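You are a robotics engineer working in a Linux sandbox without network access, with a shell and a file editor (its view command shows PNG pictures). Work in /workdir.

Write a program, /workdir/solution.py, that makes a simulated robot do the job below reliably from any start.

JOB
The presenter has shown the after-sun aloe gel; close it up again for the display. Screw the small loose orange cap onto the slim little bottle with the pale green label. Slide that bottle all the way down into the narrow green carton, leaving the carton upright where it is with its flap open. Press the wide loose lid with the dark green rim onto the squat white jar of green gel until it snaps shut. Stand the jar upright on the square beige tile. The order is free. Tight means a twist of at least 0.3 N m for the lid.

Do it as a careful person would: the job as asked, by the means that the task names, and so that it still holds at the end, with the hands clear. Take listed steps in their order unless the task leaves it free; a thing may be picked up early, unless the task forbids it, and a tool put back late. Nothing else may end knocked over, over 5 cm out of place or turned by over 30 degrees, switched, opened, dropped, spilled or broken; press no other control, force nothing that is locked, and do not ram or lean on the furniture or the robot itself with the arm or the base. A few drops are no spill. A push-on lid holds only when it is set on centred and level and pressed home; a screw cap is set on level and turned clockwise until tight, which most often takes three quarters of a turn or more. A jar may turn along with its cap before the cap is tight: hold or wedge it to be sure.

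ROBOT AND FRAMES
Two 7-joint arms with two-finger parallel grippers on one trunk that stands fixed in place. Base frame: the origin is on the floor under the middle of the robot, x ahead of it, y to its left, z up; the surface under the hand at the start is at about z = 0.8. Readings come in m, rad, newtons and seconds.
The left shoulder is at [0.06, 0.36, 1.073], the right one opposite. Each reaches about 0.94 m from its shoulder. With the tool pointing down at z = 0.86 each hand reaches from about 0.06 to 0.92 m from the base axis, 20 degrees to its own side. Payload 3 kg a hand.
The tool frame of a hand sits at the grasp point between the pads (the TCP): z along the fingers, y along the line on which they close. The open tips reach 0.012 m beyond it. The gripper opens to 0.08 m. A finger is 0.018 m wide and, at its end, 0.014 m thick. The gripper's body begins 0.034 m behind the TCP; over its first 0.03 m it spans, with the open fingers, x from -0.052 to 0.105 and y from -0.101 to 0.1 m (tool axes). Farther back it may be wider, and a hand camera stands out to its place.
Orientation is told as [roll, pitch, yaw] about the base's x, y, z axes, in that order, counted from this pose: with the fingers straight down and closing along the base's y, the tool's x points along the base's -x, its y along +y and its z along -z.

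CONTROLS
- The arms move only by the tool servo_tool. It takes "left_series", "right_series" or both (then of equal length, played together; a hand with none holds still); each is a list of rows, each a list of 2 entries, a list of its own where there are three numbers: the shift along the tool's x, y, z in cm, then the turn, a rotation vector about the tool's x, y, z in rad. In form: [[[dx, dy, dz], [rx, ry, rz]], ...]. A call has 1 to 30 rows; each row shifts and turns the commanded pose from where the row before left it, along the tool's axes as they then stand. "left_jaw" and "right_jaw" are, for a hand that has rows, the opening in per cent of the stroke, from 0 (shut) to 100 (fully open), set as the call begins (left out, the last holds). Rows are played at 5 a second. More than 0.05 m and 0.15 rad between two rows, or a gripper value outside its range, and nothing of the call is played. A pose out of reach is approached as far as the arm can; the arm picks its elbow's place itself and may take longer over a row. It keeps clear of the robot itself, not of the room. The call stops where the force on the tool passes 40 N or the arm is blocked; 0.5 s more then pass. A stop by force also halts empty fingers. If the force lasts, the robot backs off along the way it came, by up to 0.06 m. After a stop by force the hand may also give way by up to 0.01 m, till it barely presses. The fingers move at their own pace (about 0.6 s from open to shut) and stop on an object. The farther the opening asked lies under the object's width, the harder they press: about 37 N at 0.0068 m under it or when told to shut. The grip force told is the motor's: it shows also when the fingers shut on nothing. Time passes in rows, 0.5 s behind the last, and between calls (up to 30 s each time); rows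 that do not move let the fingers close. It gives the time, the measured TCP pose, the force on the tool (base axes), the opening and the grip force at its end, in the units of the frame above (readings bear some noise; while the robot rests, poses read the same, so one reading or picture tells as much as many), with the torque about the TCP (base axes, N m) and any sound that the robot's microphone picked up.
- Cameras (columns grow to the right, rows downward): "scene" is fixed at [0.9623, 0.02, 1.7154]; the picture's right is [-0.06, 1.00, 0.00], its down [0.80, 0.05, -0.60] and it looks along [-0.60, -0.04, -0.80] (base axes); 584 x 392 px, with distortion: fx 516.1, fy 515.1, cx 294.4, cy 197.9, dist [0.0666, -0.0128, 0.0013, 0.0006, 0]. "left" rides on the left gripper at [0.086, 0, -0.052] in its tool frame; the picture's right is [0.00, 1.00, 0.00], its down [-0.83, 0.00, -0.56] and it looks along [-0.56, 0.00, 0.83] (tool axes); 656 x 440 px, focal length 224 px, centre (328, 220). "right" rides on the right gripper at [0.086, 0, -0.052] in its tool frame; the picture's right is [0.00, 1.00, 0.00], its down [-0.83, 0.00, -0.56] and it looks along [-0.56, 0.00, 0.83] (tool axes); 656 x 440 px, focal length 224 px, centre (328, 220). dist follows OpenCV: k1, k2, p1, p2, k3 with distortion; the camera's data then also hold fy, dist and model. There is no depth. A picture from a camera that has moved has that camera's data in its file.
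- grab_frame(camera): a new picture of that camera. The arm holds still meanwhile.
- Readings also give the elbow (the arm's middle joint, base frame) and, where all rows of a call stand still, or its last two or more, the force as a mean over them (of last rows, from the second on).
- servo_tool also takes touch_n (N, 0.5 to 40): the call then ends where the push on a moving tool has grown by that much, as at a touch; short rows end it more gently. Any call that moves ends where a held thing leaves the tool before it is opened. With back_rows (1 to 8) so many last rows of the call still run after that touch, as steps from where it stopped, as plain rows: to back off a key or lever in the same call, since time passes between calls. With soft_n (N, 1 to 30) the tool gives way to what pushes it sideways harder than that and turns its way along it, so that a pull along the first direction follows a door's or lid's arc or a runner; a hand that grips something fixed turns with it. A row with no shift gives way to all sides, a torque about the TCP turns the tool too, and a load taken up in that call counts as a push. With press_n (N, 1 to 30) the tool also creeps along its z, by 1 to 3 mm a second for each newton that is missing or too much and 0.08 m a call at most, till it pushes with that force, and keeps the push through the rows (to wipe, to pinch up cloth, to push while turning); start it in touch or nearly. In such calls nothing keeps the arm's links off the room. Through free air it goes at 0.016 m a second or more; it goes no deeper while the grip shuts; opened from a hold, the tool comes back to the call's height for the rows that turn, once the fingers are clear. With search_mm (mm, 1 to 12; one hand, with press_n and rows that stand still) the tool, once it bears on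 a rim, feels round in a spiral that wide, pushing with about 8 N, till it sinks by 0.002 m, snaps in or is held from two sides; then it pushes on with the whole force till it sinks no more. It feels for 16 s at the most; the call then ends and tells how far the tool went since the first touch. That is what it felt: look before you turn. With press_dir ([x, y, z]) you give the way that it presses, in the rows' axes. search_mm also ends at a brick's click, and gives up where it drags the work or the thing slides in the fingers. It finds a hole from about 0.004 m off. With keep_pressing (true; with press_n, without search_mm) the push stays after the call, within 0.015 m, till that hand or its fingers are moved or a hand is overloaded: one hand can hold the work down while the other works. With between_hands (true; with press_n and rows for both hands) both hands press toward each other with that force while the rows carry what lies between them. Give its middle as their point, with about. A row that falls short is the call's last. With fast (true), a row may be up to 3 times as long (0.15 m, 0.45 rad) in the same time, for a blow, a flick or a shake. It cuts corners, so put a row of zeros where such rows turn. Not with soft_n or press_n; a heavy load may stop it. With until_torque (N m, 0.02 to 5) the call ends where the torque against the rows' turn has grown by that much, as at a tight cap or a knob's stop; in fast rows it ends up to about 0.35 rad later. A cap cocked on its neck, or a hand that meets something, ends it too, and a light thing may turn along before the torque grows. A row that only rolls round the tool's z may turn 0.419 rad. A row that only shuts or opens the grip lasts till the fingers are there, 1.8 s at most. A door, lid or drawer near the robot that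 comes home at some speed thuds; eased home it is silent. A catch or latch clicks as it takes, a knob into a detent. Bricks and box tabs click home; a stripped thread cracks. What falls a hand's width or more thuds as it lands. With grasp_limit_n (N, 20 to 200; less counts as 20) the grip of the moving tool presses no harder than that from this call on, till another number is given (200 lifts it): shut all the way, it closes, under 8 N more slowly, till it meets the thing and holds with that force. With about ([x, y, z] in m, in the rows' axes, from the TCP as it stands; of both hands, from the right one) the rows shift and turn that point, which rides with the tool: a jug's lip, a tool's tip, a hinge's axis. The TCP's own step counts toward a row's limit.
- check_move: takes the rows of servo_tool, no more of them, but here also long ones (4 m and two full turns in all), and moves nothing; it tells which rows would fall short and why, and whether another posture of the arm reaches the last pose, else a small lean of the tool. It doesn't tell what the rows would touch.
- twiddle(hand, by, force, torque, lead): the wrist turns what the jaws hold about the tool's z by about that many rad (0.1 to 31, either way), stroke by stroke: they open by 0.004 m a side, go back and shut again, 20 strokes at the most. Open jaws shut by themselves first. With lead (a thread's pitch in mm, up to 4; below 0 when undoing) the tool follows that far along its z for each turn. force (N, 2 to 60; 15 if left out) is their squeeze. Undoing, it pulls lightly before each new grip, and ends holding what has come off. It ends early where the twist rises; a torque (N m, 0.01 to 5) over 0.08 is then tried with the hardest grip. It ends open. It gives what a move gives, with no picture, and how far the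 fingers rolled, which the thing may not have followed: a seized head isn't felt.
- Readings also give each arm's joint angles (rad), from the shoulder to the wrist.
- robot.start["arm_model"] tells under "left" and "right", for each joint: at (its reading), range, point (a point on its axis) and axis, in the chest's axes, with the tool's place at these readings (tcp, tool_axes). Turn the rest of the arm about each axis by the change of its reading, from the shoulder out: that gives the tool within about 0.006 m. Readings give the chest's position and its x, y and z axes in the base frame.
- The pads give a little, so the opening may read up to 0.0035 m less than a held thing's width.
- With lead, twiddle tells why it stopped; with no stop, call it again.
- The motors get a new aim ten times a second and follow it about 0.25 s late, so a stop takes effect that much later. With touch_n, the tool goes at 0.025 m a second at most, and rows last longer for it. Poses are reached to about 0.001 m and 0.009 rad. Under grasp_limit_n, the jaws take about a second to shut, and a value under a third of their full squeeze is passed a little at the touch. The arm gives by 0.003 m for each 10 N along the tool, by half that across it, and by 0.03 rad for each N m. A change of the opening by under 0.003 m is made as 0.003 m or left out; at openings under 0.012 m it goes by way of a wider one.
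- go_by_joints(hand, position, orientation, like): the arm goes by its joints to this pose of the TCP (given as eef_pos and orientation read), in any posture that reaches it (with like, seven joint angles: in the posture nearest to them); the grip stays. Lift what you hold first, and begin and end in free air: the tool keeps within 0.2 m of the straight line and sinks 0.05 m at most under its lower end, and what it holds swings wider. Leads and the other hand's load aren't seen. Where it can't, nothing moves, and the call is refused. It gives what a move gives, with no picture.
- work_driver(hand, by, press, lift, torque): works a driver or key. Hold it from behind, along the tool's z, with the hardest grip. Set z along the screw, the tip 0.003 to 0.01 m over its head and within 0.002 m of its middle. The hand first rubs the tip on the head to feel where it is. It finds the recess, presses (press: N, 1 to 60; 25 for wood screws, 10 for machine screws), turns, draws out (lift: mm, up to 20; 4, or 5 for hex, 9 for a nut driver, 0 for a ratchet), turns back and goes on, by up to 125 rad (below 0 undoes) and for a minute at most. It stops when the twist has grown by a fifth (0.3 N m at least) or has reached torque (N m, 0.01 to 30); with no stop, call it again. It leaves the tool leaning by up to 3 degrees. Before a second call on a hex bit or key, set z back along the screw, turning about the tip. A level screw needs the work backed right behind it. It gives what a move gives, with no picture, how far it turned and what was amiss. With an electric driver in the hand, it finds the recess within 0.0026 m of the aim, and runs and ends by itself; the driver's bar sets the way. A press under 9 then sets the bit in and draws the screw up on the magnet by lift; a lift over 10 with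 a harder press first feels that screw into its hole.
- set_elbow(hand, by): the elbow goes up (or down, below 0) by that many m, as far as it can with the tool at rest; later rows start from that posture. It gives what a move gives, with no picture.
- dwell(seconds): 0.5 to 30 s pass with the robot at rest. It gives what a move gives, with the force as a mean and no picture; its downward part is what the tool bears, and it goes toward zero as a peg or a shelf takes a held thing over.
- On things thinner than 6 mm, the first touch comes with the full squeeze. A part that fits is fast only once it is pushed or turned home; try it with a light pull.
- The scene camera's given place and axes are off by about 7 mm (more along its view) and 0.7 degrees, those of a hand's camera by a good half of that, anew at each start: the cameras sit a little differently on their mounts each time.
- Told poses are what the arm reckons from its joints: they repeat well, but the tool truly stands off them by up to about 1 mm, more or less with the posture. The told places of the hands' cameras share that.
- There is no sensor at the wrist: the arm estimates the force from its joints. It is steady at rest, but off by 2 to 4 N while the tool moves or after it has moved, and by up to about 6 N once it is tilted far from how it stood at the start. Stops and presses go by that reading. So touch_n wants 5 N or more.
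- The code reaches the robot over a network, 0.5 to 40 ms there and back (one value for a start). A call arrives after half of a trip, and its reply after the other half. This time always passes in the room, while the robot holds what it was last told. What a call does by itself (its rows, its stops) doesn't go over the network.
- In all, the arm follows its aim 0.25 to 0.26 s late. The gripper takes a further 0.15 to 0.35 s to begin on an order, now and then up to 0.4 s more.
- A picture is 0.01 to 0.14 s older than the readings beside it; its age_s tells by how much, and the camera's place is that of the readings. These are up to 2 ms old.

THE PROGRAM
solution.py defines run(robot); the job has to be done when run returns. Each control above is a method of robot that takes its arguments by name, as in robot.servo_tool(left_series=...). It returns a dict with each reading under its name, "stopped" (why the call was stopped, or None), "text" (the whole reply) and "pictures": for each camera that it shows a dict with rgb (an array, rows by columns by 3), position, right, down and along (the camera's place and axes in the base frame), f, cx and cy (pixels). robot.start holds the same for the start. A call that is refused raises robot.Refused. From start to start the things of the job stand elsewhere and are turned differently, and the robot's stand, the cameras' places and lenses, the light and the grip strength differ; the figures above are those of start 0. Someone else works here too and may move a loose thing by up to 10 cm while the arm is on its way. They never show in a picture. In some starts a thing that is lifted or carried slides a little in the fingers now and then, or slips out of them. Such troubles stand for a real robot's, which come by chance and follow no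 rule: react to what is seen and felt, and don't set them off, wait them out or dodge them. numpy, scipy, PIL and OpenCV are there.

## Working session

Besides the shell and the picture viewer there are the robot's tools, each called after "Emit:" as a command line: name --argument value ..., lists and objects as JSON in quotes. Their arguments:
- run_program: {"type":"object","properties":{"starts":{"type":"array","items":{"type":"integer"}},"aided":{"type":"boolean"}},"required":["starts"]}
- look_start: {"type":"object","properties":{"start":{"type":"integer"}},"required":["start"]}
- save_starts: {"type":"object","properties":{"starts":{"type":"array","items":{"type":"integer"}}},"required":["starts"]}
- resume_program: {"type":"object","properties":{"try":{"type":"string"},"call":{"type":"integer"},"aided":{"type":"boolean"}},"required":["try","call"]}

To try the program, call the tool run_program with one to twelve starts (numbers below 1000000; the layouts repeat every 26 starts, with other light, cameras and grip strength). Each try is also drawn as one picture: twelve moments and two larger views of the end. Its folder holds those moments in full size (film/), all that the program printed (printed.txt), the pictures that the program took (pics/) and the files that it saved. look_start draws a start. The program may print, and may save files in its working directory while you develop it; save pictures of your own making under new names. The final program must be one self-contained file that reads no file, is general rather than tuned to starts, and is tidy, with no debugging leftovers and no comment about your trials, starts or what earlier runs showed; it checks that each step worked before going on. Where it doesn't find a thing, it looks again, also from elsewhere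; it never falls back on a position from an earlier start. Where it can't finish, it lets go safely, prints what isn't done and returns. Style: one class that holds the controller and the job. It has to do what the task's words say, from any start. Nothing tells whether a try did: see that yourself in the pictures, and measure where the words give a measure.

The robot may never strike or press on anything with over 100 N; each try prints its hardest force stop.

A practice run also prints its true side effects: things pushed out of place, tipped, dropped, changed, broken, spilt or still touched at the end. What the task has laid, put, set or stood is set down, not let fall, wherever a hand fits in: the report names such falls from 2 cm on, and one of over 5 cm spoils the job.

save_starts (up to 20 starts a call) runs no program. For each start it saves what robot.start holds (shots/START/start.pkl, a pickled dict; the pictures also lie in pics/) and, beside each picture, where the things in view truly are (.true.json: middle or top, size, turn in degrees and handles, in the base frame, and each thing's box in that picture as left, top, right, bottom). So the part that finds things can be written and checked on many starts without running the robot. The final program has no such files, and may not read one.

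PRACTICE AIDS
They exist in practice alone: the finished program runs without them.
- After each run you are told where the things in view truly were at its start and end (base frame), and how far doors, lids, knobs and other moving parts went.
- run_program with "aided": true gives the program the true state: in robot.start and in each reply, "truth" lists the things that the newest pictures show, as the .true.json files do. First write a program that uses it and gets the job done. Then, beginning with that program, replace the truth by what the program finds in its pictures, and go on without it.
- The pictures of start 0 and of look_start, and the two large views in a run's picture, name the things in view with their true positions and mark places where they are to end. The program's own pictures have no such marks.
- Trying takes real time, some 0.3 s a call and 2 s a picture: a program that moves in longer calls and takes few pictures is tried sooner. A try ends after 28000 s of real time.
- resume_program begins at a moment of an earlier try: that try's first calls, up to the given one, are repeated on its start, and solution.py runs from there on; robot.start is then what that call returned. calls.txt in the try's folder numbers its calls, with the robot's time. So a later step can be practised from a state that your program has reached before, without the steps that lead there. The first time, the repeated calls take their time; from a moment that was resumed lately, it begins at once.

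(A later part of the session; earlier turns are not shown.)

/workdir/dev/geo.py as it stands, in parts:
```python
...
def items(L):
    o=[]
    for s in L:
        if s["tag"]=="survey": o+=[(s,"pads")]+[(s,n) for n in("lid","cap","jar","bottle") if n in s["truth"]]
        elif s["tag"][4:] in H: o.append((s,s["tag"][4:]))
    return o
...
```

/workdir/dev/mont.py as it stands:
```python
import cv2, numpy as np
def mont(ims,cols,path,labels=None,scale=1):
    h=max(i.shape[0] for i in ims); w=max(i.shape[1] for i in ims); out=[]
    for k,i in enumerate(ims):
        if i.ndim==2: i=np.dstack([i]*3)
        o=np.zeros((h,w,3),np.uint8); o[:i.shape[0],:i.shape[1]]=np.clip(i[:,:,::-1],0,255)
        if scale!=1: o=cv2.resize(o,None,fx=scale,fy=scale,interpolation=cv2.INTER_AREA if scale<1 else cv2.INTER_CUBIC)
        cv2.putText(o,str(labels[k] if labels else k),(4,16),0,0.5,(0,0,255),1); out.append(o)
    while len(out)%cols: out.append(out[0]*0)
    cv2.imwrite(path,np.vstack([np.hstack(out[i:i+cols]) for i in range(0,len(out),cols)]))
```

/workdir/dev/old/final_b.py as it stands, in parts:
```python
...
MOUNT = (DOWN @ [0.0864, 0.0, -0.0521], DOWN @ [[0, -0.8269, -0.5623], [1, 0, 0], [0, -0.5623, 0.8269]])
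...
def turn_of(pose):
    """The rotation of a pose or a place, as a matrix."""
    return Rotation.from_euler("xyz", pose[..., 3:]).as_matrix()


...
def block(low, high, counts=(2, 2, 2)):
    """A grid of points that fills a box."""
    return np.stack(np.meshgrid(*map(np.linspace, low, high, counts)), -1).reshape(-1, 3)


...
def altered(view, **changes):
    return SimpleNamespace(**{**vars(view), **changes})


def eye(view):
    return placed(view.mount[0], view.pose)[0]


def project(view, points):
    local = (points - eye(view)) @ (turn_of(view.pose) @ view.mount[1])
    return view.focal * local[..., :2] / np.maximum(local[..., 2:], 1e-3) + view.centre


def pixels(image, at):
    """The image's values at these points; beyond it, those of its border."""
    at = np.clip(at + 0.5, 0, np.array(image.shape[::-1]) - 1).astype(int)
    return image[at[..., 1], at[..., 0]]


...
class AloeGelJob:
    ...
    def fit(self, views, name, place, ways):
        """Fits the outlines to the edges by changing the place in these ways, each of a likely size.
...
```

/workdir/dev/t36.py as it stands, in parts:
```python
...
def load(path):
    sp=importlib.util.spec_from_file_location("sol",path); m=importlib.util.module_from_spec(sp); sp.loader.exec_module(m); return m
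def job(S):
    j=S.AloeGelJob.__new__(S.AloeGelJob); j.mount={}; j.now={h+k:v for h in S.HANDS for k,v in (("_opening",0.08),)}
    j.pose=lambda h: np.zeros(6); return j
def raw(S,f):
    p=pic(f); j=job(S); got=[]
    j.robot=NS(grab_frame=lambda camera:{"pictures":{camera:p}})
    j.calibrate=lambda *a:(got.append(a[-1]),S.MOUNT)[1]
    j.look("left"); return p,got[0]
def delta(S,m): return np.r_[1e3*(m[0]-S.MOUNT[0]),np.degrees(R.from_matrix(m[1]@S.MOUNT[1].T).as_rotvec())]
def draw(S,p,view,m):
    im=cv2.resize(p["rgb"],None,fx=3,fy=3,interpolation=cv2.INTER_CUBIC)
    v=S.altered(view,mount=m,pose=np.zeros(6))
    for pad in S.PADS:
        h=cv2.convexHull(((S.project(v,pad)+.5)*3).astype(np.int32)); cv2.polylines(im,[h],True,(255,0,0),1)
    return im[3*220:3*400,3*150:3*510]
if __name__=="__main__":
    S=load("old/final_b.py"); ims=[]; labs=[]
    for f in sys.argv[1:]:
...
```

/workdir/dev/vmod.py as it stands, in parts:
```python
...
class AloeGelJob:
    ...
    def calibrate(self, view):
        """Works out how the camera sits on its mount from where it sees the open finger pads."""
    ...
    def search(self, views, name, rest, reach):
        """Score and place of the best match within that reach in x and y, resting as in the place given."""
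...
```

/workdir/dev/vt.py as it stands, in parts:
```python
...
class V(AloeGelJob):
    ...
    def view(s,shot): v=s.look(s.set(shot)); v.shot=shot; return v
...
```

```bash
cd /workdir/dev; cat src/b_motion.py; cat src/d_job.py
```

```text
    # ---- Moving ----

    def pose(self, hand):
        """The measured pose, its yaw counted on through the wrist's whole range."""
        pose = np.array(self.now[hand + "_eef_pos"] + self.now[hand + "_orientation"], float)
        middle = self.mid_yaw(hand, pose)
        pose[5] = middle + wrapped(pose[5] - middle)
        return pose

    def opening(self, hand):
        return self.now[hand + "_opening"]

    def servo(self, hand, rows, **options):
        """Plays rows with one hand and returns why they were stopped, if they were."""
        reply = self.robot.servo_tool(**{hand + "_series": rows}, **options)
        self.now.update(reply)
        self.heard += str(reply.get("heard", ""))
        return reply["stopped"]

    def glide(self, hand, *goals, step=0.045, turn=0.14, **options):
        """Goes through the goals in straight lines; returns why it stopped early, or None."""
        path = [self.aim[hand]]
        for goal in goals:
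            if not np.allclose(goal, path[-1]):
                path += between(path[-1], goal, step, turn)
        for begin in range(0, len(path) - 1, 30):
            part = path[begin:begin + 31]
            rows = [[(axes(a).T @ (b - a)[:3] * 100).tolist(),
                     Rotation.from_matrix(axes(a).T @ axes(b)).as_rotvec().tolist()]
                    for a, b in zip(part, part[1:])]
            stopped = self.servo(hand, rows, **options)
            self.aim[hand] = self.pose(hand) if stopped else part[-1]
            if stopped:
                return stopped
        return None

    def move(self, hand, *goals, **options):
        """A move through free air, which has to arrive."""
        for way in (goals, goals[-1:]):
            stopped = self.glide(hand, *way, **options)
            self.check_loads()
            miss = self.pose(hand) - self.aim[hand]
            askew = Rotation.from_matrix(axes(self.pose(hand)).T @ axes(self.aim[hand])).magnitude()
            if stopped or np.linalg.norm(miss[:3]) > 0.012 or askew > 0.1:
                self.aim[hand] = self.pose(hand)
                raise RuntimeError(f"the {hand} hand did not arrive: {stopped or 'out of reach'}")
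            self.aim[hand] = self.aim[hand] + 0.6 * miss
            if np.linalg.norm(miss[:3]) < 0.0025:
                return

    def touch(self, hand, goal, force=6.0, step=0.004):
        """Creeps toward the goal; true if something was met on the way."""
        stopped = self.glide(hand, goal, step=step, touch_n=force)
        self.check_loads()
        return bool(stopped)

    def jaws(self, hand, gap):
        self.gap[hand] = gap
        if self.servo(hand, [STILL], **{hand + "_jaw": 100 * gap / STROKE}):
            self.aim[hand] = self.pose(hand)
            raise RuntimeError(f"the {hand} fingers met something")

    def check_loads(self):
        for hand in HANDS:
            if self.load[hand] and self.opening(hand) < 0.7 * self.gap[hand]:
                name, self.load[hand] = self.load[hand][0], None
                if self.carton_home is None:
                    self.carton_home = self.at.get("carton", self.at.get("full carton"))
                raise RuntimeError(f"the {name} slipped out of the {hand} hand")

    # ---- Reach ----

    def chain(self, hand, joints):
        """The TCP, the tool's axes, and each joint's point and axis at these joint angles."""
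        model = self.robot.start["arm_model"][hand]
        turn, shift = np.eye(3), np.array(self.robot.start["chest position"])
        points, directions = [], []
        for point, axis, angle in zip(model["point"], model["axis"], joints - model["at"]):
            points.append(turn @ point + shift)
            directions.append(turn @ axis)
            step = cv2.Rodrigues(directions[-1] * angle)[0]
            turn, shift = step @ turn, step @ (shift - points[-1]) + points[-1]
        tcp, tool = turn @ model["tcp"] + shift, turn @ np.transpose(model["tool_axes"])
        return tcp, tool, np.array(points), np.array(directions)

    def posture(self, hand, pose):
        """Joint angles, elbow up and well inside their ranges, that reach the pose; else None."""
        joints = np.array(self.robot.start["arm_model"][hand]["at"])
        low, high = np.transpose(self.robot.start["arm_model"][hand]["range"]) + [[0.1], [-0.1]]
        low[3], high[3] = 0.7, high[3] + 0.06
        if 0.1 < abs(pose[4]) < 1.0:
            low[5] = 0.5
        home = np.array(self.robot.start[hand + "_eef_pos"] + self.robot.start[hand + "_orientation"])
        for goal in between(home, pose, 0.1, 0.35) + [pose] * 6:
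            tcp, tool, points, directions = self.chain(hand, joints)
            miss = np.r_[goal[:3] - tcp, Rotation.from_matrix(axes(goal) @ tool.T).as_rotvec()]
            jacobian = np.vstack([np.cross(directions, tcp - points).T, directions.T])
            upright = -0.3 * joints * (np.arange(7) == 2)
            change = np.linalg.solve(jacobian @ jacobian.T + 1e-4 * np.eye(6), miss - jacobian @ upright)
            joints = np.clip(joints + upright + jacobian.T @ change, low, high)
        return joints if np.linalg.norm(miss) < 0.003 else None

    def reaches(self, hand, *poses):
        return all(self.posture(hand, pose) is not None for pose in poses)

    def comes_to(self, hand, pose):
        """Whether the hand reaches the pose all the way in from high up."""
        return self.reaches(hand, *way_out(pose, HIGH)[::-1], backed(pose, 0.05), pose)

    def shoulder(self, hand):
        return self.chain(hand, np.zeros(7))[2][0]

    def bearing(self, hand, point):
        return np.arctan2(*(point[:2] - self.shoulder(hand)[:2])[::-1])

    def mid_yaw(self, hand, point):
        """The yaw over the point at which the last joint is in the middle of its range."""
        return self.bearing(hand, point) - SIDE[hand] * np.pi / 4

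    # ---- Room ----

    def obstacles(self, skip=()):
        solids = [placed(solid, self.at[name]) for name in self.at if name not in skip for solid in SOLIDS[name]]
        return np.vstack([np.zeros((0, 3)), *solids])

    def room(self, hand, poses, points, gap, laden=False, aloft=False):
        """The least distance of the hand from the points and the table; fingers and load shun the table only aloft."""
        boxes = HAND_BOXES + finger_boxes(gap)
        if laden and self.load[hand]:
            name, grip = self.load[hand]
            solid = placed(SOLIDS[name][0], grip) @ DOWN
            boxes = boxes + [np.r_[solid.min(axis=0), solid.max(axis=0)]]
        boxes = np.array(boxes)
        middle, half = (boxes[:, 3:] + boxes[:, :3]) / 2, (boxes[:, 3:] - boxes[:, :3]) / 2
        shoulder, least = self.shoulder(hand), 0.1
        for pose in poses:
            tool = axes(pose)
            bottoms = pose[2] + middle @ tool[2] - half @ np.abs(tool[2])
            least = min(least, bottoms[:None if aloft else len(HAND_BOXES)].min() - TABLE)
            near = points[np.linalg.norm(points - pose[:3] + 0.1 * tool[:, 2], axis=1) < 0.3]
            if not len(near):
                continue
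            beyond = np.abs(((near - pose[:3]) @ tool)[:, None] - middle) - half
            least = min(least, np.linalg.norm(np.maximum(beyond, 0), axis=2).min())
            flange = pose[:3] - 0.207 * tool[:, 2]
            across = np.cross(tool[:, 2], shoulder + [0, 0, 0.3] - flange)
            across /= np.linalg.norm(across)
            wrist = near - flange - 0.088 * np.cross(across, tool[:, 2])
            wrist -= np.outer(np.clip(wrist @ across, -0.08, 0.08), across)
            least = min(least, np.linalg.norm(wrist, axis=1).min() - 0.06)
        return least

    def stances(self, hand, point, gap, skip=(), leans=(0.0,), yaws=None, least=0.01, laden=False):
        """The poses with the TCP at the point that the hand can come straight in to, the roomiest first."""
        points, bearing, middle = self.obstacles(skip), self.bearing(hand, point), self.mid_yaw(hand, point)
        yaws = middle + (np.radians(np.arange(-150, 151, 10)) if yaws is None else wrapped(np.array(yaws) - middle))
        ranked = []
        for lean in leans:
            height = point[2] + TIP * (np.cos(lean) - 1) + 0.0105 * abs(np.sin(lean))
            for yaw in yaws[np.abs(yaws - middle) < 2.7]:
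                pose = np.r_[point[:2], height, 0.0, lean, yaw]
                way = [backed(pose, by) for by in (0.0, 0.02, 0.045, 0.07, 0.1, 0.13, 0.16)]
                room = self.room(hand, way, points, gap, laden)
                if room >= least:
                    merit = min(room, 0.035) + 0.5 * min(self.room(hand, way[:1], self.clutter, gap, laden), 0.02)
                    ranked.append((0.003 * abs(yaw - bearing - self.slant) + 0.03 * abs(lean) - merit, pose))
        ranked.sort(key=lambda entry: entry[0])
        return (pose for _, pose in ranked[:40] if self.comes_to(hand, pose))

    def stance(self, *arguments, **options):
        return next(self.stances(*arguments, **options), None)

    def travel(self, hand, goal):
        """Goes back, across and in to the goal, around things or no higher than it takes to keep clear."""
        start, points = self.aim[hand], np.vstack([self.obstacles(), self.clutter])
        aside = np.r_[goal[1] - start[1], start[0] - goal[0], np.zeros(4)]
        for height in np.arange(min(start[2], goal[2]), 1.3, 0.02):
            out, back = way_out(start, height), way_out(goal, height)[::-1]
            for share in (0.0, -0.2, 0.2, -0.4, 0.4):
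                via = (out[-1] + back[0]) / 2 + share * aside
                if share and not (0.36 < via[0] < 0.65 and abs(via[1]) < 0.35):
                    continue
                way = between(out[-1], via, 0.015, 0.1) + between(via, back[0], 0.015, 0.1)
                if (self.room(hand, way, points, self.gap[hand], laden=True, aloft=True) > 0.02
                        and self.reaches(hand, out[-1], via, back[0])):
                    return self.move(hand, *out, via, *back, goal, step=0.03 if self.load[hand] else 0.045)
        raise RuntimeError(f"the {hand} hand has no clear way")

    def park(self, hand):
        """Takes the hand up and to its own side, and the arm back to its usual posture."""
        rest = np.array([0.33, 0.56 * SIDE[hand], 1.2, 0.0, 0.0, 0.0])
        if np.abs(self.aim[hand] - rest).max() < 0.03:
            return
        self.glide(hand, *way_out(self.aim[hand], 1.06))
        self.aim[hand] = self.pose(hand)
        self.glide(hand, rest)
        usual = self.posture(hand, rest)
        if np.abs(self.now[hand + "_joint angles"] - usual).max() > 0.6 and self.pose(hand)[2] > 1.05:
            self.now.update(self.robot.go_by_joints(hand=hand, position=rest[:3].tolist(), orientation=[0, 0, 0],
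                                                    like=usual.tolist()))
            self.aim[hand] = rest
        if np.abs(self.pose(hand) - rest).max() > 0.03:
            self.aim[hand] = self.pose(hand)
            raise RuntimeError(f"the {hand} hand did not get out of the way")

    # ---- Picking and placing ----

    def held(self, hand, pose=None):
        """The place of the hand's load with the hand at that pose, or where it is aimed."""
        pose, grip = self.aim[hand] if pose is None else pose, self.load[hand][1]
        return np.r_[placed(grip[:3], pose)[0], pose[3:] + grip[3:]]

    def over(self, hand, point, yaw):
        """The pose at which the hand's load is upright with its foot at the point."""
        pose = np.r_[np.zeros(3), -self.load[hand][1][3:5], yaw]
        pose[:3] = point[:3] - self.held(hand, pose)[:3]
        return pose

    def sight(self, hand, name, pose):
        """Goes to the pose and finds the thing anew from there, else from higher up and other sides.

        A fallen thing shows too little from some sides; then its place from the survey stands."""
        high = max(pose[2] + 0.02, TABLE + 0.2 - (self.load[hand][1][2] if self.load[hand] else 0.0))
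        way = np.sign(self.mid_yaw(hand, pose) - pose[5])
        for lookout in [pose] + [np.r_[self.at[name][:2], high, 0.0, 0.0, pose[5] + turn * way] for turn in (1.2, 2.4)]:
            self.travel(hand, lookout)
            if self.observe(hand, name) or self.at[name][4]:
                return
        raise RuntimeError(f"the {name} is not where it was")

    def approach(self, hand, name, plan, *heights):
        """Comes in to these heights over the planned pose, and gives the pose that suits the thing as last seen."""
        top = GRIP[name][0] if name in GRIP else 0.0
        for _ in range(4):
            pose, before = plan(), self.obstacles()
            if pose is None:
                raise RuntimeError(f"the {hand} hand cannot get at the {name}")
            for height in heights:
                was, near = self.at[name], backed(pose, height)
                self.sight(hand, name, near)
                if np.abs(self.obstacles() - before).max() > 0.01:
                    break
                if abs(self.aim[hand][5] - near[5]) > 0.5:
                    self.travel(hand, near)
                pose = pose + np.r_[along(self.at[name], top) - along(was, top), np.zeros(3)]
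            else:
                return pose
        raise RuntimeError(f"the {name} does not stay where it was seen")

    def holds(self, name):
        """The ways to take a thing as it rests, best first: height along it, width there and leans of the hand."""
        height, width, _ = GRIP[name]
        body = [(z, 2 * ROUND[name][0]) for z in (0.06, 0.085, 0.025) if "bottle" in name]
        if self.at[name][4] == 0:
            return [(height, width, (0.0,)), (height, width, LEANS)] + [(*hold, (-0.8, 0.8, 1.2)) for hold in body[:2]]
        ends = [END_TO_END] if name == "cap" and lies(self.at[name]) else []
        return [(height, width, STEEP)] + [(*hold, (0.0, *LEANS)) for hold in [(height, width)] + body + ends]

    def grip_stance(self, hand, name, hold=None, place=None, without=()):
        """The pose for taking a thing with that hold, from straight above if none is given, or None."""
        place = self.at[name] if place is None else place
        height, width, leans = hold or (*GRIP[name][:2], (0.0,))
        point = along(place, height)
        point[2] = max(point[2], lowest(name, place) + GRIP["cap"][0])
        yaws = None
        if lies(place):
            yaw = place[5] + np.pi / 2 * ((height, width) == END_TO_END)
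            yaws = [yaw] if leans == STEEP else [yaw, yaw + np.pi]
        return self.stance(hand, point, GRIP[name][2], (name, *without), leans, yaws)

    def pick(self, hand, name, hold=None):
        self.park(OTHER[hand])
        width, gap = (hold or GRIP[name])[1], GRIP[name][2]
        self.jaws(hand, gap)
        afar = 0.2 - GRIP[name][0] * (self.at[name][4] == 0)
        pose = self.approach(hand, name, lambda: self.grip_stance(hand, name, hold), afar, 0.04)
        self.move(hand, backed(pose, 0.04), backed(pose, 0.018))
        if self.touch(hand, pose, 8.0) and self.pose(hand)[2] > pose[2] + 0.002:
< truncated lines 279-376 >
... 'to'."""
        hand, hold = self.taker(name, to) or (None, None)
        if hand is None:
            raise RuntimeError(f"no hand can get at the {name}")
        spot = self.free_spot(name, {hand, to}, self.at[name])
        self.pick(hand, name, hold)
        self.put(hand, spot)

    def lay_open(self, name, hand):
        """Moves as few things as will do for the hand to take this one from above; a fallen one is moved once."""
        others = sorted(set(ROUND) & set(self.at) - {name})
        few = [(), *combinations(others, 1)]
        for moves in few + [(name,), *combinations(others, 2)] + [(*first, name) for first in few[1:]]:
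            if ((name in moves or not self.at[name][4] and self.grip_stance(hand, name, without=moves) is not None)
                    and all(self.taker(moved, hand, moves[:k]) for k, moved in enumerate(moves))):
                for moved in moves:
                    self.bring(moved, hand)
                return
        raise RuntimeError(f"the {name} is hemmed in")

    def take(self, hand, name):
        """Gets a thing into the hand, gripped from straight above, also out of the other hand."""
        if self.load[OTHER[hand]]:
            self.put(OTHER[hand], self.free_spot(name, HANDS, self.aim[OTHER[hand]]))
        if not self.load[hand]:
            self.lay_open(name, hand)
            self.pick(hand, name)

    def make_ready(self, *names):
        """Checks that these things have been found, and stands up those that have fallen over."""
        for _ in range(6):
            for name in names:
                if name not in self.at:
                    raise RuntimeError(f"the {name} is not to be seen")
            if self.upset and "cap" in names:
                self.study_cap()
            fallen = [name for name in names if self.at[name][4]]
            if not fallen:
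                return
            self.lay_open(fallen[0], "left")
            self.survey()
        raise RuntimeError(f"the {fallen[0]} does not stand up")

    # ---- The bottle ----

    def stroke_stance(self, hand):
        """The first pose of a long clockwise stroke over the bottle, or None."""
        point = self.at["bottle"][:3] + [0, 0, GRIP["capped bottle"][0]]
        first, last = (np.r_[point, 0.0, 0.0, self.mid_yaw(hand, point) + yaw] for yaw in (2.4, -2.4))
        room = self.room(hand, between(first, last, 1.0, 0.15), self.obstacles(("bottle", "cap")), GRIP["cap"][2])
        return first if room > 0.01 and self.comes_to(hand, first) and self.reaches(hand, last) else None

    def screw(self, hand, angle, sink=0.0):
        """Turns the load clockwise about the upright through its top, sinking by that much on the way."""
        start = self.aim[hand]
        top = along(self.held(hand), ROUND[self.load[hand][0]][1] - 0.008)
        poses = []
        for share in np.linspace(0.0, 1.0, 2 + int(abs(angle) / 0.12))[1:]:
            turned = np.r_[top - [0, 0, sink * share], 0.0, 0.0, -angle * share]
            poses.append(np.r_[placed(start[:3] - top, turned)[0], start[3:] + turned[3:]])
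        return self.glide(hand, *poses)

    def screw_cap_on(self, hand):
        """Screws the cap onto the standing bottle and lifts the two by it."""
        if self.stroke_stance(hand) is None:
            self.bring("bottle", hand)
        self.take(hand, "cap")
        self.begun.add("capped bottle")
        yaw = self.approach(hand, "bottle", lambda: self.stroke_stance(hand), 0.04)[5]
        self.set_on(hand, raised(self.at["bottle"], 0.112), [yaw], 0.0095)
        seat = self.pose(hand)[2]
        self.glide(hand, raised(self.aim[hand], -0.0025))
        stopped = self.screw(hand, 4.8, 0.0024)
        self.check_loads()
        cap = np.r_[self.load[hand][1][:3], np.zeros(3)]
        self.load[hand] = ("capped bottle", raised(cap, -CLOSED["capped bottle"][2]))
        sunk, place = seat - self.pose(hand)[2], self.at.pop("bottle")
        self.move(hand, raised(self.aim[hand], 0.04), step=0.01)
        self.check_whole(hand, place)
        self.observe(hand)
        if stopped or sunk < 0.0012:
            raise RuntimeError("the cap did not take the thread")

    def meeting(self, hand):
        """Where the bottle's foot is held, and the poses from which the other hand grips it from the side.

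        It is so high that the level forearm passes over everything on the table."""
        helper, points = OTHER[hand], np.vstack([self.obstacles(), self.clutter])
        spots = block([0.45, -0.05, 1.03], [0.6, 0.1, 1.09], (4, 4, 3)) * [1, SIDE[hand], 1]
        for spot in self.by_space(spots, self.aim[hand]):
            side = np.r_[spot, 0.0, -1.45, SIDE[hand] * np.pi / 2]
            ready = side - np.r_[0.0, 0.07 * SIDE[hand], np.zeros(4)]
            foot = np.r_[spot - [0, 0, 0.05], 0.0, 0.0, self.mid_yaw(hand, spot) + 2.0]
            top = self.over(hand, foot, foot[5])
            if (self.room(helper, [side, ready], points, STROKE) > 0.025
                    and self.room(hand, between(top, top - [0, 0, 0, 0, 0, 4.0], 1.0, 0.3), points, 0.044, True) > 0.025
                    and self.reaches(helper, side, ready) and self.reaches(hand, top)):
                return foot, ready, side
        raise RuntimeError("there is no room for the hands to meet")

    def tighten_cap(self, hand):
        """The other hand holds the bottle while this one twists the cap tight and grips it anew by its top."""
        helper = OTHER[hand]
        foot, ready, side = self.meeting(hand)
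        self.travel(hand, self.over(hand, foot, foot[5]))
        self.observe(hand)
        self.move(hand, self.over(hand, foot, foot[5]))
        self.jaws(helper, STROKE)
        above = np.r_[ready[0], ready[1] - 0.08 * SIDE[hand], 1.18, ready[3:]]
        self.move(helper, above)
        try:
            self.move(helper, ready - np.r_[0.0, 0.02 * SIDE[hand], np.zeros(4)], ready)
            self.move(helper, side, step=0.02)
            self.jaws(helper, 0.0)
            if abs(self.opening(helper) - 2 * ROUND["bottle"][0]) > 0.004:
                raise RuntimeError("the bottle is not between the fingers")
            self.twist(hand)
            self.made_fast.add("cap")
            name, grip = self.load[hand]
            self.jaws(hand, GRIP[name][2])
            lift = 0.129 + grip[2]
            self.move(hand, raised(self.aim[hand], lift))
            self.jaws(hand, 0.0)
            self.load[hand], self.gap[hand] = (name, raised(grip, -lift)), GRIP[name][1]
        finally:
            self.jaws(helper, STROKE)
            self.move(helper, ready, above)
            self.park(helper)

    def twist(self, hand):
        """Turns the cap on till the fingers slip, and checks the twist that the two wrists have felt."""
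        def between_wrists():
            return (self.now[hand + "_torque"][2] - self.now[OTHER[hand] + "_torque"][2]) / 2

        slack, felt = between_wrists(), []
        for step in range(16):
            self.screw(hand, 0.23)
            self.check_loads()
            felt.append(between_wrists() - slack)
            if step >= 9 and np.convolve(felt, np.ones(3) / 3, "valid").max() > TIGHT:
                self.screw(hand, -0.03)
                return
        raise RuntimeError("the cap does not get tight")

    def carton_stance(self, hand):
        """The pose with the fingertips just over the carton's mouth, clear of the flap, or None."""
        place = self.at["carton"]
        yaws = [place[5] + turn + off for turn in (0.0, np.pi) for off in (-0.5, 0.0, 0.5)]
        return self.stance(hand, place[:3] + [0, 0, CARTON[2] + TIP + 0.002], 0.032, ("carton", "capped bottle"),
                           yaws=yaws, least=0.005)

    def box_bottle(self, hand):
        pose = self.approach(hand, "carton", lambda: self.carton_stance(hand), 0.19)
        mouth = self.over(hand, raised(self.at["carton"], CARTON[2] + 0.008), pose[5])
        self.move(hand, raised(mouth, 0.02), mouth, step=0.02)
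        self.begun.add("full carton")
        deep = raised(mouth, pose[2] - mouth[2])
        if self.touch(hand, deep, step=0.005) and self.pose(hand)[2] > deep[2] + 0.005:
            raise RuntimeError("the bottle caught on the carton")
        self.release(hand, 0.032)
        self.at["full carton"] = self.at.pop("carton")
        self.park(hand)

    def put_carton_back(self):
        """Takes the full carton by its sides and stands it where it was before something fell against it."""
        places = (self.at["full carton"], self.carton_home)
        if not self.by_space(self.carton_home[None, :3], self.carton_home, ("full carton", "tile"), 0.02):
            raise RuntimeError("the carton's place is taken")
        for hand, turn in product(HANDS, (0.0, np.pi)):
            here, there = (self.stance(hand, along(place, 0.128), STROKE, ("full carton",), yaws=[place[5] + turn])
                           for place in places)
            if here is not None and there is not None:
                self.jaws(hand, STROKE)
                self.travel(hand, raised(here, 0.03))
                self.move(hand, here, step=0.01)
                self.jaws(hand, 2 * CARTON[1] - 0.003)
                self.move(hand, raised(here, 0.03), raised(there, 0.03), step=0.01)
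                self.touch(hand, raised(there, -0.005), step=0.002)
                self.jaws(hand, STROKE)
                return self.park(hand)
        raise RuntimeError("no hand can get at the carton")

    def bottle_is_packed(self):
        if "full carton" not in self.at or self.carton_home is None:
            return "full carton" in self.at
        off = self.at["full carton"] - self.carton_home
        return np.linalg.norm(off[:2]) < 0.03 and abs(wrapped(off[5])) < 0.35

    def pack_bottle(self):
        if "full carton" in self.at:
            return self.put_carton_back()
        self.make_ready("carton", *(["capped bottle"] if "capped bottle" in self.at else ["bottle", "cap"]))
        if "bottle" in self.at:
            self.screw_cap_on("left")
        if "cap" not in self.made_fast:
            self.take("left", "capped bottle")
            self.tighten_cap("left")
        hand = next((hand for hand in HANDS if self.carton_stance(hand) is not None), "left")
        self.take(hand, "capped bottle")
        self.box_bottle(hand)

    # ---- The jar ----

    def lid_stance(self, hand):
        return self.stance(hand, self.at["jar"][:3] + [0, 0, 0.057], STROKE, ("jar", "lid"))

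    def tile_stance(self, hand):
        """The pose over the tile's middle, or near it, at which the hand can stand the jar, or None."""
        points = self.at["tile"][:3] + [0, 0, TILE[1] + 0.057] + np.vstack([np.zeros(3), 0.012 * circle(6)])
        poses = (self.stance(hand, point, STROKE, ("jar", "shut jar")) for point in points)
        return next((pose for pose in poses if pose is not None), None)

    def shut_jar(self, hand):
        """Presses the lid onto the standing jar till it snaps, and lifts the two by it."""
        if self.lid_stance(hand) is None:
            self.bring("jar", hand)
        self.take(hand, "lid")
        self.begun.add("shut jar")
        yaw = self.approach(hand, "jar", lambda: self.lid_stance(hand), 0.07)[5]
        seat, others = raised(self.at["jar"], 0.0448), self.obstacles(("jar",))
        twisted = max(yaw - 0.2, yaw + 0.2, key=lambda to: self.room(hand, [self.over(hand, seat, to)], others, STROKE))
        self.heard = ""
        self.set_on(hand, seat, [yaw, twisted], 0.0045)
        for _ in range(6):
            self.glide(hand, raised(self.aim[hand], -0.003), step=0.002)
            if "snap" in self.heard or self.now[hand + "_ft_force"][2] > 26:
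                break
        if "snap" not in self.heard:
            raise RuntimeError("the lid did not snap")
        self.made_fast.add("lid")
        grip = self.load[hand][1]
        self.load[hand] = ("shut jar", np.r_[grip[:2], self.at.pop("jar")[2] - self.pose(hand)[2], np.zeros(3)])
        self.move(hand, raised(self.pose(hand), 0.025), step=0.005)

    def jar_is_stood(self):
        if not {"shut jar", "tile"} <= set(self.at) or "lid" not in self.made_fast:
            return False
        jar, tile = self.at["shut jar"], self.at["tile"]
        return jar[4] == 0 and np.abs((jar - tile)[:3] @ turn_of(tile))[:2].max() < TILE[0] - ROUND["jar"][0]

    def stand_jar(self):
        self.make_ready("tile", *(["shut jar"] if "shut jar" in self.at else ["jar", "lid"]))
        hands = sorted(HANDS[::-1], key=lambda hand: (self.tile_stance(hand) is None) + 2 * sum(
            self.grip_stance(hand, name) is None for name in ("jar", "lid") if name in self.at))
        if "jar" in self.at:
            self.shut_jar(hands[0])
        hand = next((hand for hand in hands if self.tile_stance(hand) is not None), hands[0])
        self.take(hand, "shut jar")
        self.made_fast.add("lid")
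        pose = self.approach(hand, "tile", lambda: self.tile_stance(hand), 0.11)
        self.put(hand, np.r_[pose[:2], TABLE + TILE[1]])
        self.park(hand)

    # ---- The job ----

    def let_go(self, hand):
        """Sets down what the hand holds, on a free spot if it can, and takes the hand out of the way."""
        self.aim[hand] = self.pose(hand)
        with suppress(*self.setbacks):
            if self.load[hand]:
                self.move(hand, raised(self.aim[hand], 0.05), step=0.01)
                self.observe(hand)
        with suppress(*self.setbacks):
            if self.load[hand]:
                self.put(hand, self.free_spot(self.load[hand][0], (hand,), self.aim[hand]))
        with suppress(*self.setbacks):
            if self.load[hand]:
                self.touch(hand, raised(self.aim[hand], TABLE - self.aim[hand][2]))
                self.release(hand, GRIP[self.load[hand][0]][2])
        with suppress(*self.setbacks):
            self.park(hand)

    def work(self):
        """Does what the table shows to be undone; after a setback, lets go and begins with the other task."""
        tasks = [(self.pack_bottle, self.bottle_is_packed, "the bottle is not capped and boxed where the carton stood"),
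                 (self.stand_jar, self.jar_is_stood, "the jar is not shut and on its tile")]
        for tries_left in range(10, -1, -1):
            try:
                self.survey()
                undone = [task for task, is_done, _ in tasks if not is_done()]
                if not undone or not tries_left:
                    break
                for task in undone:
                    task()
            except self.setbacks as setback:
                print("Setback:", setback)
                for hand in HANDS:
                    self.let_go(hand)
                self.upset, self.slant = True, self.chance.uniform(-2.0, 2.0)
                tasks.reverse()
        for _, is_done, lack in tasks:
            if not is_done():
                print("Not done:", lack)
```

```bash
cd /workdir; ls runs | wc -l; ls shots | wc -l; ls shots | tr '\n' ' '; ls runs/039_start3050/pics | head -30; cat dev/views.py; nproc
```

```text
148
40
0 1 10 11 12 13 14 15 16 17 18 19 2 20 21 22 23 24 25 26 27 28 29 3 30 31 32 33 34 35 36 37 38 39 4 5 6 7 8 9 000_left.json
000_left.png
000_right.json
000_right.png
000_scene.json
000_scene.png
006_left.json
006_left.png
009_left.json
009_left.png
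014_right.json
014_right.png
016_right.json
016_right.png
022_left.json
022_left.png
024_left.json
024_left.png
027_left.json
027_left.png
034_left.json
034_left.png
046_left.json
046_left.png
048_left.json
048_left.png
055_left.json
055_left.png
058_left.json
058_left.png
import sys, json, cv2, glob, numpy as np
from mont import mont
def pic(path):
    p=json.load(open(path[:-4]+".json"))
    for k in ("position","right","down","along"): p[k]=np.array(p[k])
    p["rgb"]=cv2.imread(path)[:,:,::-1].copy()
    return p
def shots(run,tag=""):
    out=[]; files=sorted(f for f in glob.glob(run+"/pics/*.png") if not f.split("/")[-1].startswith("000"))
    S=json.load(open(run+"/shots.json"))
    assert len(S)==len(files),(run,len(S),len(files))
    for s,f in zip(S,files):
        if s["tag"].startswith(tag):
            s["pic"]=pic(f); s["run"]=run; s["file"]=f; out.append(s)
    return out
2
```

```bash
cd /workdir/dev; cat > t37.py <<'E'
import sys,glob,numpy as np,cv2,os
from t36 import *
S=load("old/final_b.py")
def wide(S,view,half=0.03,n=31):
    j=job(S); view=S.altered(view,pose=np.zeros(6))
    edges=j.edges(view,"pads",np.r_[S.MOUNT[0],0,0,0],2.0)
    shifts=S.MOUNT[0]+S.block([-half]*3,[half]*3,(n,n,n))
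    grey=np.log(view.shade["light"]+20)
    at=S.project(view,edges[:,:3]+shifts[:,None])
    c=np.clip(S.pixels(grey,at+2*edges[:,3:5])-S.pixels(grey,at-2*edges[:,3:5]),0,.6)
    k=c.sum(1).argmax()
    place,sup=j.fit([view],"pads",np.r_[shifts[k],0,0,0],0.004*np.eye(6))
    return (S.MOUNT[0]-(place[:3]-S.MOUNT[0])@S.turn_of(place),S.turn_of(place).T@S.MOUNT[1]),sup,c[k].mean()
if __name__=="__main__":
    ims=[];labs=[]
    for f in sys.argv[1:]:
        p,v=raw(S,f); m,sup,c=wide(S,v,0.024,49); print(f,delta(S,m).round(1),round(sup,2),round(c,2)); ims.append(draw(S,p,v,m)); labs.append(f[-30:])
    mont(ims,1,"v/a.png",labs)
E
python t37.py ../runs/039_start3050/pics/006_left.png ../runs/039_start3050/pics/000_left.png ../runs/039_start3050/pics/014_right.png; cat ../runs/039_start3050/pics/000_left.json
```

```text
../runs/039_start3050/pics/006_left.png [  5.3  -0.2 -15.1  -0.4   0.    0. ] 0.8 0.51
../runs/039_start3050/pics/000_left.png [  5.4  -0.3 -15.1  -0.3   0.    0. ] 0.83 0.52
../runs/039_start3050/pics/014_right.png [-0.6 -1.   0.8 -0.6 -0.   0. ] 0.95 0.56
{"position": [0.419, 0.207, 1.1169], "right": [-0.0013, 1.0, 0.0005], "down": [0.8269, 0.0008, 0.5623], "along": [0.5623, 0.0011, -0.8269], "f": 224.5, "cx": 328.0, "cy": 220.0, "age_s": 0.099}
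```

View /workdir/dev/v/a.png

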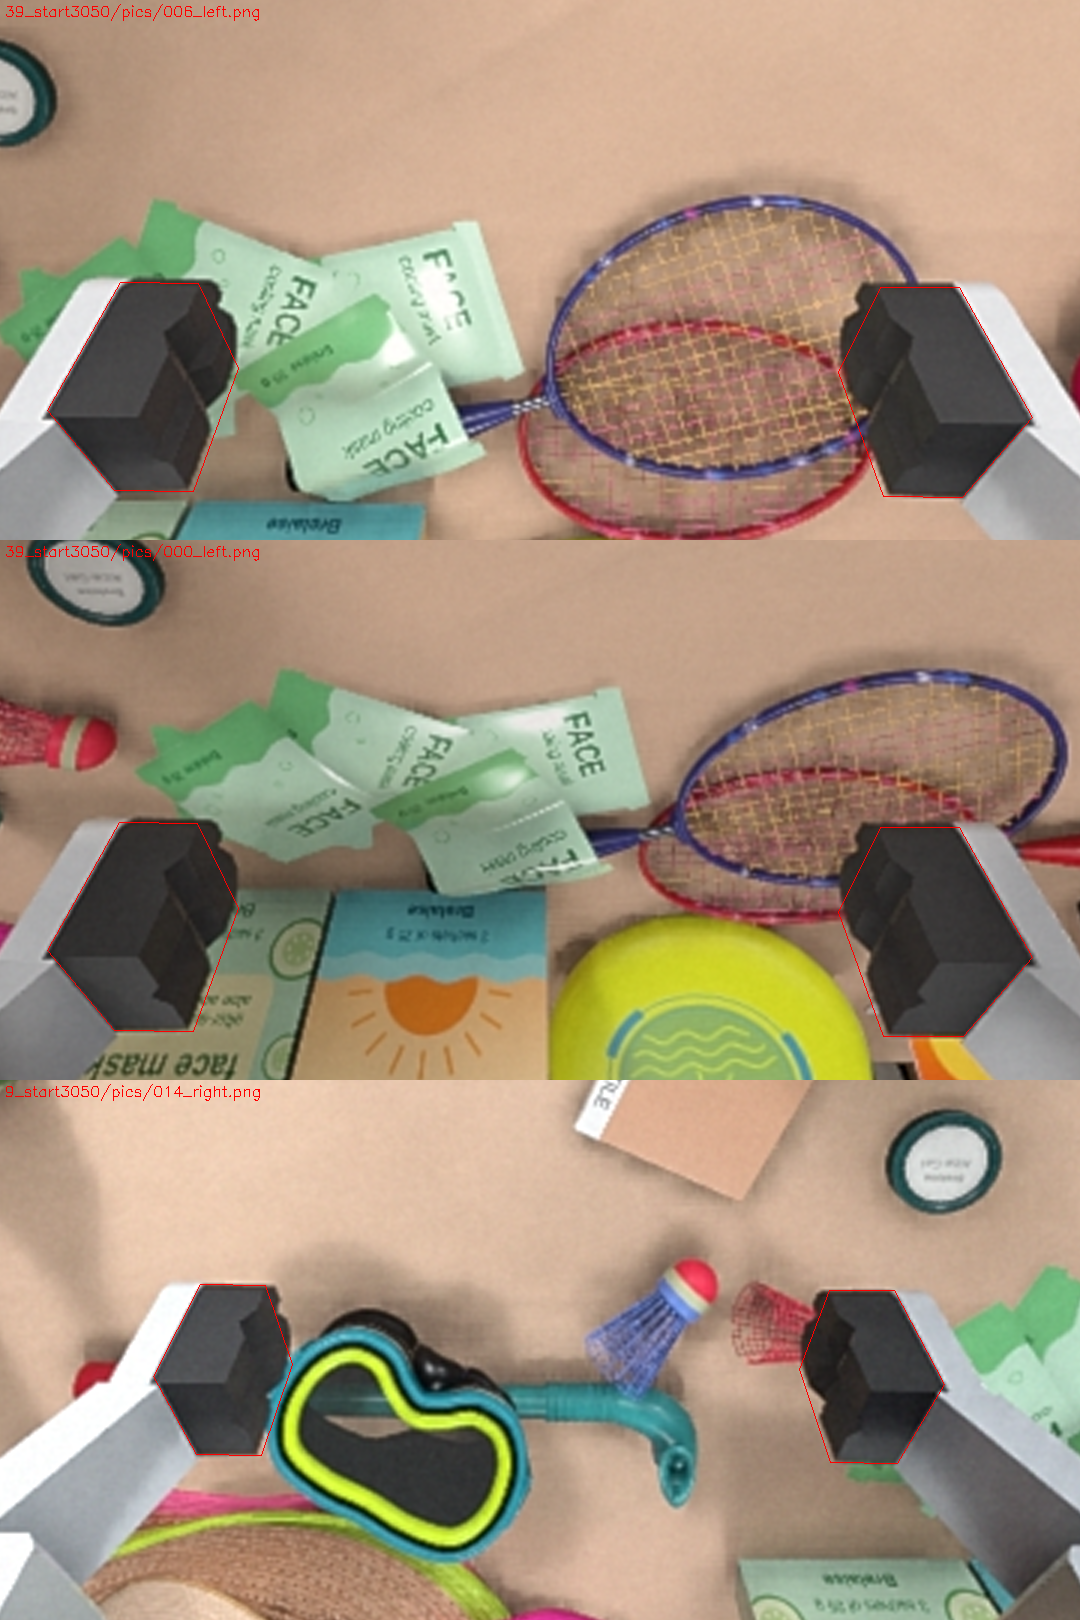

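```bash
cd /workdir/dev; cat > t38.py <<'E'
import sys,glob,numpy as np,cv2,os,pickle,re,time
from t37 import *
files={}
for d in sorted(glob.glob("../shots/*"))+sorted(glob.glob("../runs/*")):
    s=int(re.search(r"(\d+)$",d).group(1)) if re.search(r"(start|shots/)(\d+)$",d) else None
    if s is None: continue
    for h in ("left","right"):
        f=f"{d}/pics/000_{h}.png"
        if os.path.exists(f) and (s,h) not in files: files[s,h]=f
print(len(files))
out={}
for k,f in files.items():
    p,v=raw(S,f); m0=job(S).calibrate(v); m,sup,c=wide(S,v,0.024,33)
    out[k]=(f,delta(S,m0),delta(S,m),sup,c)
pickle.dump(out,open("cal.pkl","wb"))
D=np.array([o[2] for o in out.values()]); cam=D[:,:3]@S.MOUNT[1]
print("std cam axes",cam.std(0).round(2),"mean",cam.mean(0).round(2),"max",np.abs(cam).max(0).round(1))
print("rot std",D[:,3:].std(0).round(2))
print("sup",np.percentile([o[3] for o in out.values()],[0,1,5,25,50,100]).round(2))
for k,o in out.items():
    if np.abs(o[1]-o[2])[:3].max()>0.5 or o[3]<0.75 or np.linalg.norm(o[2][:3])>11: print(k,o[1].round(1),o[2].round(1),round(o[3],2),round(o[4],2))
E
time python t38.py
```

```text
248
std cam axes [2.55 2.43 4.74] mean [ 0.18 -0.3  -0.04] max [ 8.9  7.2 15.5]
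rot std [0.25 0.01 0.03]
sup [0.68 0.69 0.75 0.83 0.87 0.96]
(17, 'right') [-1.3  0.9  4.3  0.  -0.  -0. ] [-1.3  0.9  4.3  0.  -0.  -0. ] 0.7 0.43
(2, 'right') [-2.6  2.   6.1  0.1 -0.  -0. ] [-2.6  2.   6.1  0.1 -0.  -0. ] 0.75 0.42
(26, 'right') [-5.2 -1.   7.4 -0.2 -0.   0. ] [-5.2 -1.   7.4 -0.1 -0.   0. ] 0.69 0.41
(33, 'right') [-6.4 -1.5  6.9  0.1  0.  -0. ] [-6.4 -1.5  6.9  0.1  0.  -0. ] 0.68 0.4
(34, 'right') [-0.1 -3.1  2.3 -0.1 -0.   0. ] [-0.1 -3.1  2.3 -0.1 -0.   0. ] 0.75 0.43
(35, 'right') [ 0.7  1.3 -3.8  0.4  0.  -0. ] [ 0.7  1.3 -3.8  0.4  0.  -0. ] 0.75 0.41
(38, 'left') [ 2.3  6.9 -8.3  0.1  0.  -0. ] [ 2.3  7.  -8.2  0.1  0.  -0. ] 0.89 0.41
(39, 'left') [-5.1 -1.2  0.   0.3 -0.  -0. ] [-5.1 -1.2  0.   0.3 -0.  -0. ] 0.69 0.34
(2012, 'right') [  1.2   0.8 -10.8   0.2   0.   -0. ] [  1.2   0.8 -10.8   0.2   0.   -0. ] 0.71 0.36
(2015, 'right') [-0.8  1.3 -0.5  0.  -0.  -0. ] [-0.8  1.3 -0.5  0.  -0.  -0. ] 0.7 0.41
(2023, 'right') [  2.3   1.9 -10.8  -0.1   0.    0. ] [  2.3   1.9 -10.8  -0.1   0.    0.1] 0.81 0.49
(2038, 'right') [ 8.7 -2.1 -9.7 -0.  -0.   0. ] [ 8.7 -2.1 -9.7 -0.  -0.  -0. ] 0.73 0.36
(3026, 'right') [  5.5  -2.5 -10.3   0.   -0.    0. ] [  5.5  -2.5 -10.3   0.   -0.    0. ] 0.81 0.45
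(3031, 'right') [-1.5 -0.6  1.1  0.1 -0.  -0. ] [-1.5 -0.6  1.1  0.1  0.  -0. ] 0.7 0.38
(3044, 'right') [ 6.3 -8.9 -8.  -0.3 -0.  -0. ] [ 6.3 -8.9 -8.  -0.3 -0.  -0. ] 0.74 0.42
(3046, 'right') [ 8.7  0.6 -6.9 -0.  -0.   0. ] [ 8.7  0.5 -6.9  0.  -0.   0. ] 0.87 0.39
(3050, 'left') [ -0.8   3.3 -11.9   0.5   0.   -0. ] [  5.4  -0.2 -15.1  -0.4   0.    0. ] 0.82 0.42
(3051, 'right') [ 1.2 -2.5  2.3 -0.5 -0.   0. ] [ 1.2 -2.5  2.3 -0.5 -0.   0. ] 0.71 0.38
real	2m18.160s
user	1m48.561s
sys	0m29.454s
```

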